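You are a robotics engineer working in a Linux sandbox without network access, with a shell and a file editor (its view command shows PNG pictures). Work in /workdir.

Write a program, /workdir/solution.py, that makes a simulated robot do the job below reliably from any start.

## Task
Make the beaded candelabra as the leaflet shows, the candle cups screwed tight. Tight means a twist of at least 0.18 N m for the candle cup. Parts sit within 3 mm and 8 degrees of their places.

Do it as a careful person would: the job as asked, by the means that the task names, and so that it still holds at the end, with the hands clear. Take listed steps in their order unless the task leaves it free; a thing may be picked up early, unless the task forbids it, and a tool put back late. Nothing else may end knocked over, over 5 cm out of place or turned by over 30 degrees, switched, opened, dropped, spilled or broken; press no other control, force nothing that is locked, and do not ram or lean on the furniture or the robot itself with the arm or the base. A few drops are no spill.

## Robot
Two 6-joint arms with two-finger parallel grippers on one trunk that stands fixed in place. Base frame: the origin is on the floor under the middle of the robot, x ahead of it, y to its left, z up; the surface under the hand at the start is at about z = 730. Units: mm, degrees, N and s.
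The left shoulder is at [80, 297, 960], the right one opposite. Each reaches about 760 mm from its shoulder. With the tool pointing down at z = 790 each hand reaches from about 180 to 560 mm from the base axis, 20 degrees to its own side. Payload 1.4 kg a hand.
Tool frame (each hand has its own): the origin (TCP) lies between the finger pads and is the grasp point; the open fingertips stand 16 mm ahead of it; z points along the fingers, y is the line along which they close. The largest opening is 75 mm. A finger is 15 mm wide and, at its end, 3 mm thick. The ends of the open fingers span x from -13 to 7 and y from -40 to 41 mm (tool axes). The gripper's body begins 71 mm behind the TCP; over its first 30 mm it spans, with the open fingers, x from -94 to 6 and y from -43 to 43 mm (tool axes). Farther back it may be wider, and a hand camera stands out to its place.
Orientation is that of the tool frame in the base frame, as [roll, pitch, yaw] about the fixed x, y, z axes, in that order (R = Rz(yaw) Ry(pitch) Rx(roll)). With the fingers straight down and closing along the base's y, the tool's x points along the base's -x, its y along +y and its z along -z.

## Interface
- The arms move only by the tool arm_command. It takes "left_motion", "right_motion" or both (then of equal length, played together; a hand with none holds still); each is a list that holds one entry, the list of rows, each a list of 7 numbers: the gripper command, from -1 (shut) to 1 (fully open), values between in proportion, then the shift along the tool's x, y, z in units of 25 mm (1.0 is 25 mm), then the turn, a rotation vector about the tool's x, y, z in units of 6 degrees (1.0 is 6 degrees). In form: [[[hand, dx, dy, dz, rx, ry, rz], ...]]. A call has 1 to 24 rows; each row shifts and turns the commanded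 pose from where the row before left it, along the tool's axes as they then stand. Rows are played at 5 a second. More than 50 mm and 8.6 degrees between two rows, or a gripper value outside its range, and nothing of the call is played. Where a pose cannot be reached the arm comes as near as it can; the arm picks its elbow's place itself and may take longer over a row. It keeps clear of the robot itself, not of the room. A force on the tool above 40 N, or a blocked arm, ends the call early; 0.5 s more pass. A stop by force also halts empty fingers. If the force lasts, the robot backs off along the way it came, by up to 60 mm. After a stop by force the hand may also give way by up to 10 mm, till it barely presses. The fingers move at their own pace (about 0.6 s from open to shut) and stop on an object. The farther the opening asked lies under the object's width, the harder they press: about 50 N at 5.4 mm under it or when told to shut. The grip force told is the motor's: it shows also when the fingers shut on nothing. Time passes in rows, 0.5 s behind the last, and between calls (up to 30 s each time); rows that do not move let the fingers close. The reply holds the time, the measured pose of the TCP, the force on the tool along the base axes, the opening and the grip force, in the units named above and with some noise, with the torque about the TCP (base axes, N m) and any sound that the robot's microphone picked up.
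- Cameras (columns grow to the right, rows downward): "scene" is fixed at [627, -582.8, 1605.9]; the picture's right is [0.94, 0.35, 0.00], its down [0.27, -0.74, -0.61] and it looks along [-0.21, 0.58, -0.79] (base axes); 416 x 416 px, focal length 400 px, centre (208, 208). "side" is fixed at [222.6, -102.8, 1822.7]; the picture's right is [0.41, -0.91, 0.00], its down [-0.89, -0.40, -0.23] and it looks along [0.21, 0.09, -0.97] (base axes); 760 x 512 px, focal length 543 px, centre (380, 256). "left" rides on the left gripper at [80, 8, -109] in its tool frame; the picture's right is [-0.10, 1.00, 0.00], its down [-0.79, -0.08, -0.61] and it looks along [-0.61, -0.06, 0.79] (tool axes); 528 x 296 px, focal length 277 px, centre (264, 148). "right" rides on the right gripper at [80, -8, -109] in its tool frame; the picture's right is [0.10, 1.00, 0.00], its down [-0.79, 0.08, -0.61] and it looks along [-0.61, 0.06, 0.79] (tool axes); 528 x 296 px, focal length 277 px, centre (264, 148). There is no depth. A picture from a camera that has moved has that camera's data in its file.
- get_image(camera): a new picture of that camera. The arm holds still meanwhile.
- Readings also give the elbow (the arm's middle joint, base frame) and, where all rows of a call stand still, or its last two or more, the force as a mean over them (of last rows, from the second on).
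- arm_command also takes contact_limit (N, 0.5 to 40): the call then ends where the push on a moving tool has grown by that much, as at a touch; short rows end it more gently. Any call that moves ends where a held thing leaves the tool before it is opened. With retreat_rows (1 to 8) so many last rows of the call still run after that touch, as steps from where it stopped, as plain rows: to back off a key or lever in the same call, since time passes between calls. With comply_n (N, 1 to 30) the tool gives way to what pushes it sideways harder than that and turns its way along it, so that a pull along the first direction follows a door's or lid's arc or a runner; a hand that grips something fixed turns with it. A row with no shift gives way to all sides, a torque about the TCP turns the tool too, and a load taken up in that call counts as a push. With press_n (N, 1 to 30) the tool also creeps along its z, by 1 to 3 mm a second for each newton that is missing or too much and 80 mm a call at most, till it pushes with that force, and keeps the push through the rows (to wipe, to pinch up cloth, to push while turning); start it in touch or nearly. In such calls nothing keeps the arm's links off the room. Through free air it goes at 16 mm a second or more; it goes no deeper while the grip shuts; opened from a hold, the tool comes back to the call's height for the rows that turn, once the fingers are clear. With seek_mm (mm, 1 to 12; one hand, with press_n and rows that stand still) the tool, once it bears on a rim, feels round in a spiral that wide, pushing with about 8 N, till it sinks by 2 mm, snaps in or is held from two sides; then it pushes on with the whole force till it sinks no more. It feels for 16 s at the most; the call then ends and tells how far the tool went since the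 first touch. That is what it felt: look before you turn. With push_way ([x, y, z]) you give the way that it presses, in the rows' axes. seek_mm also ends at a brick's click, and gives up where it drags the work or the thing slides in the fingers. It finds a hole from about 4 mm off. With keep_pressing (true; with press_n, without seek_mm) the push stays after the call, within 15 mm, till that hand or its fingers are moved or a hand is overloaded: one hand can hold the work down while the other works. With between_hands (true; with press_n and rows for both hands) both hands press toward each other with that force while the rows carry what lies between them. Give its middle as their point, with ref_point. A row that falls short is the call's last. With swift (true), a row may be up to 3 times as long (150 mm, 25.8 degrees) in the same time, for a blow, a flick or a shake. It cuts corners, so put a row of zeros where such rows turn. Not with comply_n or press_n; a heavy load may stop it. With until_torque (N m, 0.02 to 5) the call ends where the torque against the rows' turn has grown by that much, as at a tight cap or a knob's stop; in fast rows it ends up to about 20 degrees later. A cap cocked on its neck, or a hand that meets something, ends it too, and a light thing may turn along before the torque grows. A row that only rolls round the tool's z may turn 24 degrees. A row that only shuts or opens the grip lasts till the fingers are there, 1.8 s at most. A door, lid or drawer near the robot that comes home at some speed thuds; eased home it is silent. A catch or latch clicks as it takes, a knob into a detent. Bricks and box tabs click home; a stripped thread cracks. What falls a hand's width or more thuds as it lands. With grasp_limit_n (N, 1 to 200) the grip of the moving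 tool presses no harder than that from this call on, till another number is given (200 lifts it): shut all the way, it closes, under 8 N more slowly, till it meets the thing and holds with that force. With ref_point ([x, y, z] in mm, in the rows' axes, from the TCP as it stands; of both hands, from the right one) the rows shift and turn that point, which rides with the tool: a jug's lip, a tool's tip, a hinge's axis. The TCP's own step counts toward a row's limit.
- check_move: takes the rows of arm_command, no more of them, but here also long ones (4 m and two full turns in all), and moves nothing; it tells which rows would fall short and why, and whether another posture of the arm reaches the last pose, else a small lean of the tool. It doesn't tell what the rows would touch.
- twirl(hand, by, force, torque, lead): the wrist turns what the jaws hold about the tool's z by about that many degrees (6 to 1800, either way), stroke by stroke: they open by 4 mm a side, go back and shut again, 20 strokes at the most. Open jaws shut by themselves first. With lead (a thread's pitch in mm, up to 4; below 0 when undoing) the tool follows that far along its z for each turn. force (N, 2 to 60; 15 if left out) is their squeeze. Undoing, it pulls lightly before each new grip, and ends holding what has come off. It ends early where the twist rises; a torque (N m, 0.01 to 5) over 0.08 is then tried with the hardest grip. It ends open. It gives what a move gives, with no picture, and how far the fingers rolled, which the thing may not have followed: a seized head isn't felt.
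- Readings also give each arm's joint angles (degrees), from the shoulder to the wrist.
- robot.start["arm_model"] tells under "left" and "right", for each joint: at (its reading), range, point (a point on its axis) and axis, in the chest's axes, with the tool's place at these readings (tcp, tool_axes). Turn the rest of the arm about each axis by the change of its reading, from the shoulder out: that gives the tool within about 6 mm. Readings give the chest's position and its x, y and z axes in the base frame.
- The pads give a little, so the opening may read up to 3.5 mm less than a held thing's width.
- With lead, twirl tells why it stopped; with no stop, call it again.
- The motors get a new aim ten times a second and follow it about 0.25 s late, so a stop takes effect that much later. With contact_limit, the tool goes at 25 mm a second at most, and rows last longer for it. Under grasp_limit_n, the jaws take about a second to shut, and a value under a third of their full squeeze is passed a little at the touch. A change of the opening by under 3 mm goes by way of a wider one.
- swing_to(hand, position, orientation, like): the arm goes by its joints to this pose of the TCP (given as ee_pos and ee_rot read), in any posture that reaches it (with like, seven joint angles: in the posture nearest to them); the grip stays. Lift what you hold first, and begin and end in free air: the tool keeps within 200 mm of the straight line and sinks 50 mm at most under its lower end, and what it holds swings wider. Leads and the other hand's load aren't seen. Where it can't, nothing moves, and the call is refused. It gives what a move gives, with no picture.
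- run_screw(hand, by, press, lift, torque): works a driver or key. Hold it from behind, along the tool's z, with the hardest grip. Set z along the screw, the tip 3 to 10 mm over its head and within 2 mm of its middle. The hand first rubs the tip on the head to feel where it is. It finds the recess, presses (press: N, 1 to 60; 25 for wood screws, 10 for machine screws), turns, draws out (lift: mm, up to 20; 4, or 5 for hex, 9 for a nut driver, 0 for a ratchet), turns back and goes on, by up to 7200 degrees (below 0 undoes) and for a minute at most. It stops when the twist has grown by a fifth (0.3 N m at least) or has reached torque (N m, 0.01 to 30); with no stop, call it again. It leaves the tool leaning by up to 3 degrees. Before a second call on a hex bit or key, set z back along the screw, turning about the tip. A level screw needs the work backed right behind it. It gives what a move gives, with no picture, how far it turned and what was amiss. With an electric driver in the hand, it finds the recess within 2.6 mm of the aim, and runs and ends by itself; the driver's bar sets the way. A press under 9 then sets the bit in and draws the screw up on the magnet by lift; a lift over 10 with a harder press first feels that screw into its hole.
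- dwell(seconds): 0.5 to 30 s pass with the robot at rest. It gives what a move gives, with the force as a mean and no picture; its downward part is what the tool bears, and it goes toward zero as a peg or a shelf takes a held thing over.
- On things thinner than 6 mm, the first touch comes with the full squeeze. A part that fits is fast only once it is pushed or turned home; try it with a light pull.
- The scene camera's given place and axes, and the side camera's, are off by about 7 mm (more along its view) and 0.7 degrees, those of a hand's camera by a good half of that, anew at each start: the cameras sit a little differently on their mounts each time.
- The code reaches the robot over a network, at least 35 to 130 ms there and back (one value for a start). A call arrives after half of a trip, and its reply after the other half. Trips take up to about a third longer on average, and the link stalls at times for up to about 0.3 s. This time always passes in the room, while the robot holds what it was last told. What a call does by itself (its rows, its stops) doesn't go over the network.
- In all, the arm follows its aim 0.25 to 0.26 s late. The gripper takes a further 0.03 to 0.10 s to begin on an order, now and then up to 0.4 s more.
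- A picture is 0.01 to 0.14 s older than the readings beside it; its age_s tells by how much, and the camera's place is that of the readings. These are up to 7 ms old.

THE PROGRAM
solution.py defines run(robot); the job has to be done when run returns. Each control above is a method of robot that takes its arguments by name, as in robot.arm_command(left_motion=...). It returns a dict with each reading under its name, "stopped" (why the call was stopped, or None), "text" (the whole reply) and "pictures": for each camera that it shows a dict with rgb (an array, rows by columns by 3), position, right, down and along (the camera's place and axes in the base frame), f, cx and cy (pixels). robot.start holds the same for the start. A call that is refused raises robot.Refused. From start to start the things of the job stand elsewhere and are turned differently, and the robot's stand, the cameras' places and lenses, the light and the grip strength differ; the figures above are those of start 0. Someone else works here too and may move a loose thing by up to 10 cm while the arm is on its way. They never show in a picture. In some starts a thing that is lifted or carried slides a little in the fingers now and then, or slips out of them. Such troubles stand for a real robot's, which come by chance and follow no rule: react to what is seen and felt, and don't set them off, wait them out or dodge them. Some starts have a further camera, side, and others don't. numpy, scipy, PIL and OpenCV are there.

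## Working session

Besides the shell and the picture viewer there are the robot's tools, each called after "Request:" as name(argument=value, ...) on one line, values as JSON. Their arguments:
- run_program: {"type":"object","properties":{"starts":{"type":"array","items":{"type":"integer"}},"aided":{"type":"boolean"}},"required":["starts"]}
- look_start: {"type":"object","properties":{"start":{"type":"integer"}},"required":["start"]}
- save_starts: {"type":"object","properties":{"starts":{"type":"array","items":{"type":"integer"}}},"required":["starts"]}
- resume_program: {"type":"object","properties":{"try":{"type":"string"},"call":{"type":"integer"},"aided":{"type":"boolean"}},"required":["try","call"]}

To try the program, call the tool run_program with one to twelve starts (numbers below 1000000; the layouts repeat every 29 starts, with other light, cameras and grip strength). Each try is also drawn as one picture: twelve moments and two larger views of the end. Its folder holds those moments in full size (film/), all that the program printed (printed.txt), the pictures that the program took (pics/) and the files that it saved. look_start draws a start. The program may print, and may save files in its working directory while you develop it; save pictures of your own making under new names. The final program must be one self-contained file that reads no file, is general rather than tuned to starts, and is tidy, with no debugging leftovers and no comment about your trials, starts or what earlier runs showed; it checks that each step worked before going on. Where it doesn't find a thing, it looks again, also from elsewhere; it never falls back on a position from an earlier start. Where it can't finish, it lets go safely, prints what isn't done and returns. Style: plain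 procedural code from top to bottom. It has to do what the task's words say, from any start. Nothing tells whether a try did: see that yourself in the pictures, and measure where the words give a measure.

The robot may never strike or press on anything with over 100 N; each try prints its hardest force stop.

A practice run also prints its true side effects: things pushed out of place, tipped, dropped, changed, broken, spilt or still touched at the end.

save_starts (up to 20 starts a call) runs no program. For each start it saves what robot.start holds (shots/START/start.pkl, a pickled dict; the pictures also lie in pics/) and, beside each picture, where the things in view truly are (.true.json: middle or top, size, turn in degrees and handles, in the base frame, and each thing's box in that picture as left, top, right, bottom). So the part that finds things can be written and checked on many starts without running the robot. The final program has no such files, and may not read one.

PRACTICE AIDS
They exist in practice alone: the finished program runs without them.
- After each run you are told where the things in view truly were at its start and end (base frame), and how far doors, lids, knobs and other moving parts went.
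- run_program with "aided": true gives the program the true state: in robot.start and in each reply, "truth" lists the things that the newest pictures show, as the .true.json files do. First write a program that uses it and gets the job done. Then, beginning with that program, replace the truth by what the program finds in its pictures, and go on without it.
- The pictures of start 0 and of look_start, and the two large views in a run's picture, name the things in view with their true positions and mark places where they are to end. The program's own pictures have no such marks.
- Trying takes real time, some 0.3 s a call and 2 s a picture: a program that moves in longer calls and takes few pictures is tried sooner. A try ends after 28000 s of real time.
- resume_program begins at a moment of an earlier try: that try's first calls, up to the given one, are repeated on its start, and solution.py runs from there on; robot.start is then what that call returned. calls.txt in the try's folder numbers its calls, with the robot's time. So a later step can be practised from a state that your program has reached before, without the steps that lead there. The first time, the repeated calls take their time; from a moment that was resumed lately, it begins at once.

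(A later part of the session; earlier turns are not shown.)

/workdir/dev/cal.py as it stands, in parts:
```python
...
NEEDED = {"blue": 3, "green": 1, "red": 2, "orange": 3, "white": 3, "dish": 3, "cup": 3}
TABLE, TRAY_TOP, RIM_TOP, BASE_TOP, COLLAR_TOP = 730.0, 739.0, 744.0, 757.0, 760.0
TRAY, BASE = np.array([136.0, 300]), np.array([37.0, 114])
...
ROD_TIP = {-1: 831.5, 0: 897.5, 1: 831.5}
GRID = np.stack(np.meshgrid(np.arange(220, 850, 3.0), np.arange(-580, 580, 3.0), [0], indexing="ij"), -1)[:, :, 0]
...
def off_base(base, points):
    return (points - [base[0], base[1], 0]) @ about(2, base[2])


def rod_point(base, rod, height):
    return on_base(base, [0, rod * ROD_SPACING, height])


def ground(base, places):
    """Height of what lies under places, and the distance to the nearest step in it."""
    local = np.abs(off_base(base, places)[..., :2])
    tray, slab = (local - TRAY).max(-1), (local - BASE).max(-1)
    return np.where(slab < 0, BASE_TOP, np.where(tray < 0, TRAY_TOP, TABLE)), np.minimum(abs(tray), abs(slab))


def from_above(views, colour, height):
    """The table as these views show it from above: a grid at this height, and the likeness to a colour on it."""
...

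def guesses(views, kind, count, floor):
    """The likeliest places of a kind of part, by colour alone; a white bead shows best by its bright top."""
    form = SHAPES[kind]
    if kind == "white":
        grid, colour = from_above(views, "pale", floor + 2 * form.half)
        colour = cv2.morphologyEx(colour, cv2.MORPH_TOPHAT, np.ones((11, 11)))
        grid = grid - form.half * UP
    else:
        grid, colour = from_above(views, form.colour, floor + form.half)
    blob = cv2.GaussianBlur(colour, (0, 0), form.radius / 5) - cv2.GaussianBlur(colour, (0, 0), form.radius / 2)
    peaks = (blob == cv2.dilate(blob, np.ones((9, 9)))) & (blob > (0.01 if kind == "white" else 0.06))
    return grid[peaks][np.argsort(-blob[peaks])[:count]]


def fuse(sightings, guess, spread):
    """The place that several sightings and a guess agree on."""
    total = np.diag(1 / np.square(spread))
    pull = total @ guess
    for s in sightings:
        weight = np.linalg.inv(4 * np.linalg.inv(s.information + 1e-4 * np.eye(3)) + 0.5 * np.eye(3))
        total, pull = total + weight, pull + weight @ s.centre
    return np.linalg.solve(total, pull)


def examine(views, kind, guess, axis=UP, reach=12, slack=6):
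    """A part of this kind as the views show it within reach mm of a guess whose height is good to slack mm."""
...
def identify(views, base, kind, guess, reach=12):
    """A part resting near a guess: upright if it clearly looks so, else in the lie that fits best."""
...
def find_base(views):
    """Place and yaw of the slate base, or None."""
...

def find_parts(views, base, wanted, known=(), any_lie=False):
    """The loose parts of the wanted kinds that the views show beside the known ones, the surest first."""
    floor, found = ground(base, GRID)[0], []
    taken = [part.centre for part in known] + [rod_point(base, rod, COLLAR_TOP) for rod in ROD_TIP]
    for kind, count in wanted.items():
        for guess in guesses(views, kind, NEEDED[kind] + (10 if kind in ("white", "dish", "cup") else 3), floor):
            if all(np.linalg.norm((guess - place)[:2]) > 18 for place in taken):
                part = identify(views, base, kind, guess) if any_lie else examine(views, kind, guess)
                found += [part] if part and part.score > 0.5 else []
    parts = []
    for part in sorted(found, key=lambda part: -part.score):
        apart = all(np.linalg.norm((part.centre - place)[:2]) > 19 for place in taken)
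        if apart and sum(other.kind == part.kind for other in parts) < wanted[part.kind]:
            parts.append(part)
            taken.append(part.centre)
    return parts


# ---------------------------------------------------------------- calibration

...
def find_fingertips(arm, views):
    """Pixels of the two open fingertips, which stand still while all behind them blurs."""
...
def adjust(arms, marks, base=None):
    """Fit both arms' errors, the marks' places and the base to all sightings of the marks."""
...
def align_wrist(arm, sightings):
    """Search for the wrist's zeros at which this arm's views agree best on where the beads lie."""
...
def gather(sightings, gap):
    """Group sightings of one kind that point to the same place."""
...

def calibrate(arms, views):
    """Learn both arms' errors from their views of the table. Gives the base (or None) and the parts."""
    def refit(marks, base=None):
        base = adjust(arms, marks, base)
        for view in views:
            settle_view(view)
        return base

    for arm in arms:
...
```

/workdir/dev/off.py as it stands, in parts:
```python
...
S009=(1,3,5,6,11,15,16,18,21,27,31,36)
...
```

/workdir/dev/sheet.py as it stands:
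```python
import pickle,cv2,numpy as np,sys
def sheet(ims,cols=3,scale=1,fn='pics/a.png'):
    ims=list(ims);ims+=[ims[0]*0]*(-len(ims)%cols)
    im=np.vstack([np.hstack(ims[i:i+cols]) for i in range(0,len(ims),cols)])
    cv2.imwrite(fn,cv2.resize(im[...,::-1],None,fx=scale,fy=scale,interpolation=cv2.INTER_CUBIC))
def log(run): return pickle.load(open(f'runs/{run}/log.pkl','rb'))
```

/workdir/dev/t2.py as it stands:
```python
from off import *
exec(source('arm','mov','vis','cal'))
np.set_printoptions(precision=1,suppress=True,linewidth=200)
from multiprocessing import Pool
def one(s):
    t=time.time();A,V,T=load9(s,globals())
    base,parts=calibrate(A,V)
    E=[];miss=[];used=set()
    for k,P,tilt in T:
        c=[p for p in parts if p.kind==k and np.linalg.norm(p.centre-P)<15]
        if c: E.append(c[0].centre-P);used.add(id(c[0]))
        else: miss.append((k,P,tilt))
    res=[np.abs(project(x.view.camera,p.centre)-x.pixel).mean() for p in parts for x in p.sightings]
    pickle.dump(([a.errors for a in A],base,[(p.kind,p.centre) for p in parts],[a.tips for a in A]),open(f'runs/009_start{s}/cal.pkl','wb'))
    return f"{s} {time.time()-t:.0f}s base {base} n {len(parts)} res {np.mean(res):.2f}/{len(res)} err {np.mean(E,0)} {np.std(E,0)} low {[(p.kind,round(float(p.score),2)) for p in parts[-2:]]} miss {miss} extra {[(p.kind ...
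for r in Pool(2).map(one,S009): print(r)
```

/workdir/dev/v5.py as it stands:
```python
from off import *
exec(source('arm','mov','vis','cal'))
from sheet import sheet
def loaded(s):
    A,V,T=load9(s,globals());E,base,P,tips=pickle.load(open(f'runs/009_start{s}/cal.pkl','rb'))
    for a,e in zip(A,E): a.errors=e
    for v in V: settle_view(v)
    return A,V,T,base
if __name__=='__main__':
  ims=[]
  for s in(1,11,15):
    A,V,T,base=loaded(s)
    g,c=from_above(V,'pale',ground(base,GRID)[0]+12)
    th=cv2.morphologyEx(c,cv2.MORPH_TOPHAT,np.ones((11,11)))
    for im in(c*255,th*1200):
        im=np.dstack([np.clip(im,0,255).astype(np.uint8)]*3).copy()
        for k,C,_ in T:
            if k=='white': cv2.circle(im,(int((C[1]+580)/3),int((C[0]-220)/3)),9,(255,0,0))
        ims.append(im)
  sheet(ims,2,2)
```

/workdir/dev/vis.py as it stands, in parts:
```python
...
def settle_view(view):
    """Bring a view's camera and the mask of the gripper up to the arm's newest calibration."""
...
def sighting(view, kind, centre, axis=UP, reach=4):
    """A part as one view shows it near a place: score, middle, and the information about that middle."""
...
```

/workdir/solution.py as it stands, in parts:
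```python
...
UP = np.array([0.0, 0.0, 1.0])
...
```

View /workdir/pics/a.png

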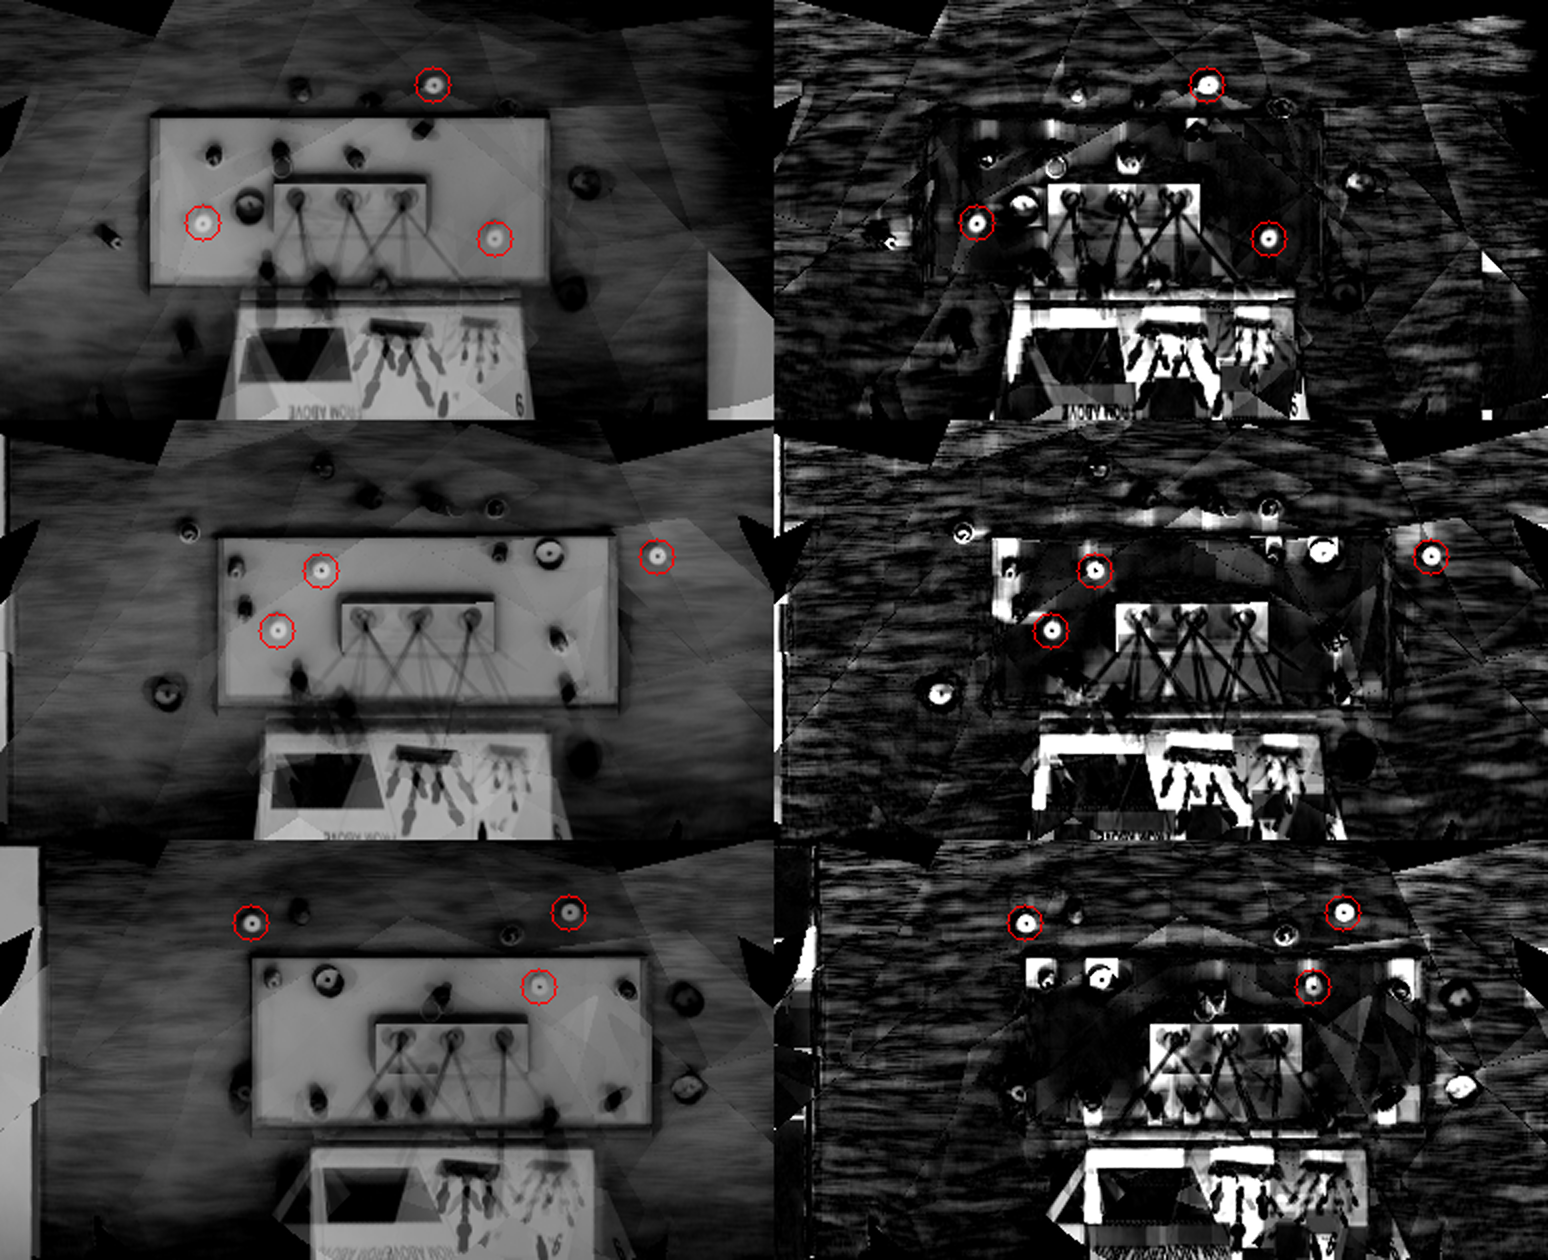

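```bash
cd /workdir; python3 - <<'E'
s=open('dev/cal.py').read()
a=s.index('def guesses');b=s.index('def fuse')
s=s[:a]+'''def guesses(views, kind, count, floor):
    """The likeliest places of a kind of part: a blob of its colour, or for a white bead a pale ring."""
    form = SHAPES[kind]
    if kind == "white":
        grid, pale = from_above(views, "pale", floor + 2 * form.half)
        inner, outer = (cv2.circle(np.zeros((13, 13), np.uint8), (6, 6), radius, 1) for radius in (2, 5))
        blob = cv2.erode(pale, inner) - np.maximum(pale, cv2.filter2D(pale, -1, outer / outer.sum()))
        grid, least = grid - form.half * UP, 0.003
    else:
        grid, colour = from_above(views, form.colour, floor + form.half)
        blob = cv2.GaussianBlur(colour, (0, 0), form.radius / 5) - cv2.GaussianBlur(colour, (0, 0), form.radius / 2)
        least = 0.06
    peaks = (blob == cv2.dilate(blob, np.ones((9, 9)))) & (blob > least)
    return grid[peaks][np.argsort(-blob[peaks])[:count]]


'''+s[b:]
open('dev/cal.py','w').write(s)
E
cat > dev/v6.py <<'E'
from v5 import *
np.set_printoptions(precision=2,suppress=True,linewidth=200)
ims=[]
for s in S009:
    A,V,T,base=loaded(s)
    g=guesses(V,'white',40,ground(base,GRID)[0])
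    print(s,len(g),[(int(np.argmin(np.linalg.norm(g-C,axis=1))),int(np.min(np.linalg.norm(g-C,axis=1)))) for k,C,_ in T if k=='white'])
    g,c=from_above(V,'white',TABLE+3)
    ims.append(np.dstack([(c[120:]*255).astype(np.uint8)]*3))
sheet(ims,3,1.3)
E
python3 dev/v6.py
```

```text
1 40 [(2, 1), (1, 1), (0, 2)]
3 40 [(0, 3), (1, 2), (2, 1)]
5 40 [(1, 2), (0, 4), (8, 39)]
6 40 [(1, 1), (0, 1), (2, 3)]
11 40 [(36, 80), (0, 1), (2, 1)]
15 40 [(5, 2), (7, 0), (9, 1)]
16 40 [(16, 2), (18, 102), (0, 0)]
18 40 [(8, 101), (0, 131), (0, 2)]
21 40 [(1, 1), (3, 2), (0, 2)]
27 40 [(0, 0), (3, 3), (1, 0)]
31 40 [(12, 2), (0, 3), (1, 1)]
36 40 [(0, 1), (1, 3), (2, 1)]
```

View /workdir/pics/a.png

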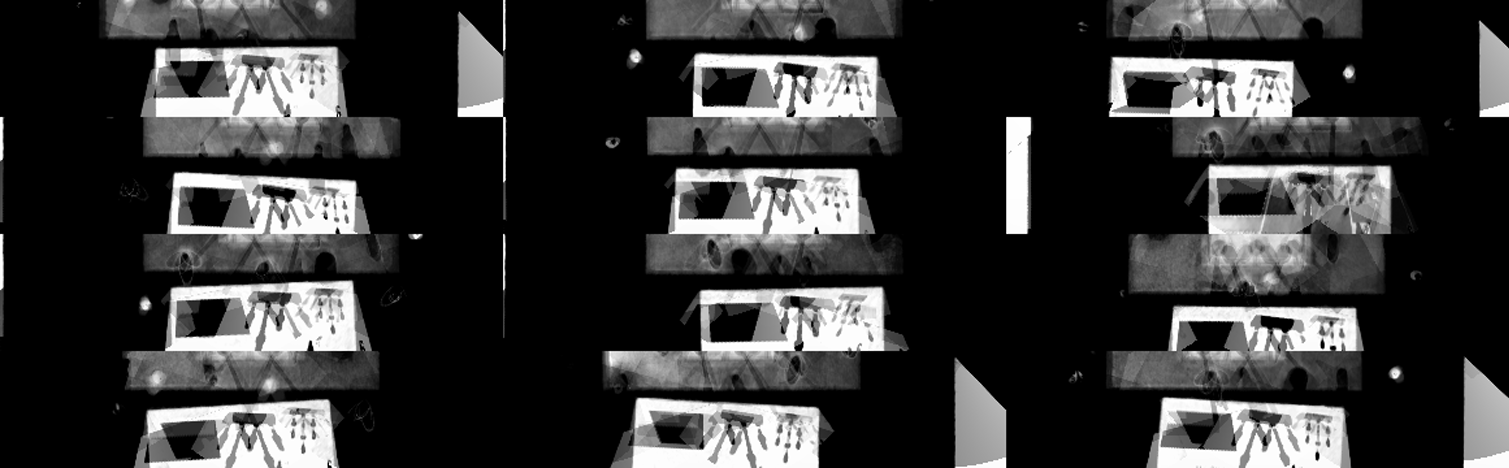

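```bash
cd /workdir; cat > dev/v6.py <<'E'
from v5 import *
np.set_printoptions(precision=0,suppress=True,linewidth=200)
def find_leaflet(views, base):
    grid, white = from_above(views, "white", TABLE + 3)
    local = off_base(base, grid)
    paper = cv2.morphologyEx(((white > 0.6) & (local[..., 0] > TRAY[0]) & (np.abs(local[..., 1]) < 400)).astype(np.uint8), cv2.MORPH_OPEN, np.ones((3, 3)))
    count, labels, stats, _ = cv2.connectedComponentsWithStats(paper)
    if count < 2 or stats[1:, 4].max() < 300: return None
    sheet = local[labels == 1 + stats[1:, 4].argmax()]
    foot = sheet[sheet[:, 0] < sheet[:, 0].min() + 40]
    return np.array([foot[:, 0].min(), foot[:, 1].min(), foot[:, 1].max()])
for s in S009:
    A,V,T,base=loaded(s);lf=find_leaflet(V,base)
    grid, pale = from_above(V, "pale", ground(base,GRID)[0]+12)
    loc=off_base(base,grid);ok=~((loc[...,0]>lf[0])&(loc[...,1]>lf[1]-10)&(loc[...,1]<lf[2]+10))&(ground(base,GRID)[0]<BASE_TOP)
    rr=np.hypot(*np.mgrid[-7:8,-7:8])*3
    mean=lambda a,b:cv2.filter2D(pale,-1,((rr>=a)&(rr<b))/((rr>=a)&(rr<b)).sum())
    o=[]
    for blob in (mean(5,10)-np.maximum(mean(0,2),mean(13,19)),mean(5,10)-np.maximum(mean(0,4),mean(13,19)),mean(5,10)-np.maximum(mean(0,2),mean(13,19))+0.3*(cv2.erode(pale,((rr>=5)&(rr<9)).astype(np.uint8))-mean(5,10)),np.minimum(mean(5,10)-mean(0,2),3*(mean(5,10)-mean(12,17)))):
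        peaks=(blob==cv2.dilate(blob,np.ones((9,9))))&ok;g=grid[peaks][np.argsort(-blob[peaks])[:60]]-[0,0,6]
        o.append([int(np.argmin(d)) if d.min()<8 else -1 for k,C,_ in T if k=='white' for d in [np.linalg.norm(g-C,axis=1)]])
    print(s,lf,o)
E
python3 dev/v6.py
```

```text
1 [ 157. -165.  252.] [[1, 2, 0], [2, 1, 0], [2, 1, 0], [3, 2, 0]]
3 [ 170. -186.  234.] [[0, 4, 1], [1, 11, 0], [1, 2, 0], [1, 8, 0]]
5 [ 178. -284.  133.] [[2, 1, 0], [5, 4, 0], [2, 1, 0], [5, 4, 0]]
6 [ 177. -226.  194.] [[1, 2, 0], [2, 6, 0], [1, 2, 0], [1, 7, 0]]
11 [ 169. -227.  190.] [[3, 0, 1], [3, 1, 0], [1, 0, 2], [3, 1, 0]]
15 [ 160. -209.  145.] [[0, 1, 4], [0, 2, 3], [0, 1, 3], [0, 3, 4]]
16 [ 157. -228.  189.] [[3, 1, 0], [9, 0, 1], [2, 1, 0], [11, 0, 1]]
18 [ 171. -169.  248.] [[0, 1, 2], [0, 1, 2], [0, 1, 2], [1, 0, 2]]
21 [ 166. -193.  227.] [[1, 5, 0], [1, 12, 0], [1, 5, 0], [1, 6, 0]]
27 [ 164. -237.  183.] [[1, 5, 0], [1, 19, 0], [1, 4, 0], [1, 14, 0]]
31 [ 156. -220.  200.] [[1, 0, 2], [2, 1, 0], [1, 0, 2], [2, 1, 0]]
36 [ 157. -167.  253.] [[0, 2, 1], [0, 2, 1], [0, 2, 1], [0, 2, 1]]
```

```bash
cd /workdir; python3 - <<'E'
s=open('dev/cal.py').read()
a=s.index('def guesses');b=s.index('def fuse')
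s=s[:a]+'''def ring_mean(image, inner, outer):
    """Mean of a grid's values from inner to outer mm round each of its places."""
    radius = 3 * np.hypot(*np.mgrid[-7:8, -7:8])
    ring = (radius >= inner) & (radius < outer)
    return cv2.filter2D(image, -1, ring / ring.sum())


def guesses(views, kind, floor):
    """Places of a kind of part, the likeliest first: a blob of its colour, or for a white bead a pale ring."""
    form = SHAPES[kind]
    if kind == "white":
        grid, pale = from_above(views, "pale", floor + 2 * form.half)
        blob = ring_mean(pale, 5, 10) - np.maximum(pale, ring_mean(pale, 13, 19))
        grid, least = grid - form.half * UP, 0.003
    else:
        grid, colour = from_above(views, form.colour, floor + form.half)
        blob = cv2.GaussianBlur(colour, (0, 0), form.radius / 5) - cv2.GaussianBlur(colour, (0, 0), form.radius / 2)
        least = 0.06
    peaks = (blob == cv2.dilate(blob, np.ones((9, 9)))) & (blob > least)
    return grid[peaks][np.argsort(-blob[peaks])]


'''+s[b:]
a=s.index('def find_parts');b=s.index('# ---------------------------------------------------------------- calibration')
s=s[:a]+'''def find_leaflet(views, base):
    """Front, right and left end of the leaflet's foot in the candelabra's frame; if unseen, all behind the tray."""
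    grid, white = from_above(views, "white", TABLE + 3)
    local = off_base(base, grid)
    paper = (white > 0.55) & (local[..., 0] > TRAY[0]) & (np.abs(local[..., 1]) < TRAY[1] + 100)
    paper = cv2.morphologyEx(paper.astype(np.uint8), cv2.MORPH_OPEN, np.ones((3, 3)))
    count, labels, stats, _ = cv2.connectedComponentsWithStats(paper)
    if count < 2 or stats[1:, cv2.CC_STAT_AREA].max() < 300:
        return np.array([TRAY[0] + 20, -TRAY[1] / 2, TRAY[1] / 2])
    sheet = local[labels == 1 + stats[1:, cv2.CC_STAT_AREA].argmax()]
    foot = sheet[sheet[:, 0] < sheet[:, 0].min() + 45]
    return np.array([foot[:, 0].min(), foot[:, 1].min(), foot[:, 1].max()])


def vacant(job, place):
    """Whether a further part could lie here: off the leaflet, the rods and the known parts."""
    x, y, _ = off_base(job.base, place)
    front, right, left = job.leaflet
    taken = [part.centre for part in job.parts] + [rod_point(job.base, rod, 0) for rod in ROD_TIP]
    return not (x > front and right < y < left) and all(np.hypot(*(place - other)[:2]) > 19 for other in taken)


def find_parts(job, views, wanted, any_lie=False):
    """Add to the job's loose parts up to the wanted numbers of each kind, the surest first."""
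    floor, found = ground(job.base, GRID)[0], []
    for kind, count in wanted.items():
        places = [guess for guess in guesses(views, kind, floor)[:60] if vacant(job, guess)]
        for guess in places[:count + (9 if kind in ("white", "dish", "cup") else 3)]:
            part = identify(views, job.base, kind, guess) if any_lie else examine(views, kind, guess)
            found += [part] if part and part.score > 0.5 else []
    wanted = dict(wanted)
    for part in sorted(found, key=lambda part: -part.score):
        if wanted[part.kind] and vacant(job, part.centre):
            job.parts.append(part)
            wanted[part.kind] -= 1


'''+s[b:]
a=s.index('def calibrate')
s=s[:a]+'''def calibrate(job, views):
    """Learn both arms' errors from their views of the table, and where everything is. False if the base isn't seen."""
    def refit(marks, base=None):
        base = adjust(job.arms, marks, base)
        for view in views:
            settle_view(view)
        return base

    for arm in job.arms:
        arm.tips = find_fingertips(arm, [view for view in views if view.arm is arm])
    refit([])
    beads = [sighting(view, kind, guess, reach=7) for view in views for kind in ("blue", "green", "red", "orange")
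             for guess in guesses([view], kind, 735)[:4]]
    beads = [s for s in beads if s and s.score > 0.6]
    for arm in job.arms:
        own = [s for s in beads if s.view.arm is arm]
        if own:
            align_wrist(arm, own)
    for view in views:
        settle_view(view)
    for gap in (25, 15):
        refit(gather(beads, gap))
    base = find_base(views)
    collars = [] if base is None else [examine(views, "collar", rod_point(base, rod, COLLAR_TOP - 1.5)) for rod in ROD_TIP]
    if not collars or not all(collar and collar.score > 0.4 for collar in collars):
        return False
    for rod, collar in zip(ROD_TIP, collars):
        collar.rod, collar.centre[2] = rod, COLLAR_TOP - 1.5
    job.base, job.leaflet, job.parts = base, find_leaflet(views, base), []
    find_parts(job, views, NEEDED)
    sure = [part for part in job.parts if part.score > 0.7]
    for part in sure:
        height, step = ground(base, part.centre)
        if step > SHAPES[part.kind].radius + 5:
            part.centre[2], part.slack = height + SHAPES[part.kind].half, 0.5
    job.base = refit(sure + collars, base)
    return True
'''
open('dev/cal.py','w').write(s)
s=open('dev/t2.py').read()
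s=s.replace("base,parts=calibrate(A,V)","job=SimpleNamespace(arms=A);assert calibrate(job,V);base,parts=job.base,job.parts").replace("[a.tips for a in A]),","job.leaflet),").replace(" mp {A[0].errors[20:23]} {A[1].errors[20:23]}"," {job.leaflet}")
open('dev/t2.py','w').write(s)
E
python3 dev/t2.py | cut -c1-330
```

```text
1 26s base [531.4 -55.6   0.1] n 18 res 0.49/120 err [-0.3 -0.7 -0.1] [0.6 0.7 0.4] low [('white', 0.84), ('white', 0.76)] miss [] extra [] [ 156. -168.  252.]
3 13s base [531.5  45.1   0.5] n 18 res 0.48/122 err [ 0.1 -0.8  0.1] [1.  0.7 0.3] low [('red', 0.89), ('white', 0.78)] miss [] extra [] [ 174. -183.  234.]
5 27s base [531.4 -54.8   0.5] n 18 res 0.57/115 err [-0.3  0.1 -0.1] [0.7 0.6 1. ] low [('orange', 0.58), ('white', 0.55)] miss [] extra [] [ 183. -282.  135.]
6 14s base [532.2  45.7  -0.1] n 18 res 0.41/115 err [0.9 0.9 0.1] [0.6 1.  0.4] low [('red', 0.85), ('white', 0.77)] miss [] extra [] [ 177. -225.  192.]
11 15s base [530.3  45.3   0.1] n 18 res 0.45/107 err [-1.   0.5  0. ] [1.  0.6 0.3] low [('cup', 0.88), ('white', 0.82)] miss [] extra [] [ 171. -228.  192.]
15 10s base [531.5  95.7   0.3] n 18 res 0.46/115 err [0.4 0.9 0.1] [0.5 0.4 0.3] low [('white', 0.77), ('white', 0.71)] miss [] extra [] [ 159. -210.  213.]
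16 17s base [530.8  43.8  -0.1] n 18 res 0.42/102 err [-0.8 -0.5 -0. ] [0.8 0.5 0.2] low [('white', 0.85), ('orange', 0.8)] miss [] extra [] [ 159. -228.  189.]
18 10s base [532.2  44.9   0.1] n 18 res 0.48/122 err [ 0.4 -0.2  0.1] [0.7 1.  0.4] low [('white', 0.92), ('orange', 0.63)] miss [] extra [] [ 174. -168.  249.]
21 18s base [580.8  -4.1   0.2] n 18 res 0.47/116 err [-0.8  0.8  0.1] [0.8 0.6 0.9] low [('orange', 0.82), ('white', 0.65)] miss [] extra [] [ 168. -195.  231.]
27 18s base [530.8  -4.3   0.1] n 17 res 0.46/104 err [-0.4  0.5  0. ] [1.1 0.7 0.3] low [('white', 0.82), ('white', 0.75)] miss [('white', array([642.,  38., 745.]), 0)] extra [] [ 165. -237.  183.]
31 15s base [531.6 -55.    0.2] n 18 res 0.53/119 err [0.  0.1 0.1] [0.9 0.7 0.2] low [('orange', 0.89), ('white', 0.89)] miss [] extra [] [ 156. -222.  201.]
36 17s base [531.3 -55.5  -0.2] n 18 res 0.56/114 err [-0.3 -0.5  0.1] [1.1 0.7 0.3] low [('orange', 0.9), ('white', 0.89)] miss [] extra [] [ 159. -165.  255.]
```

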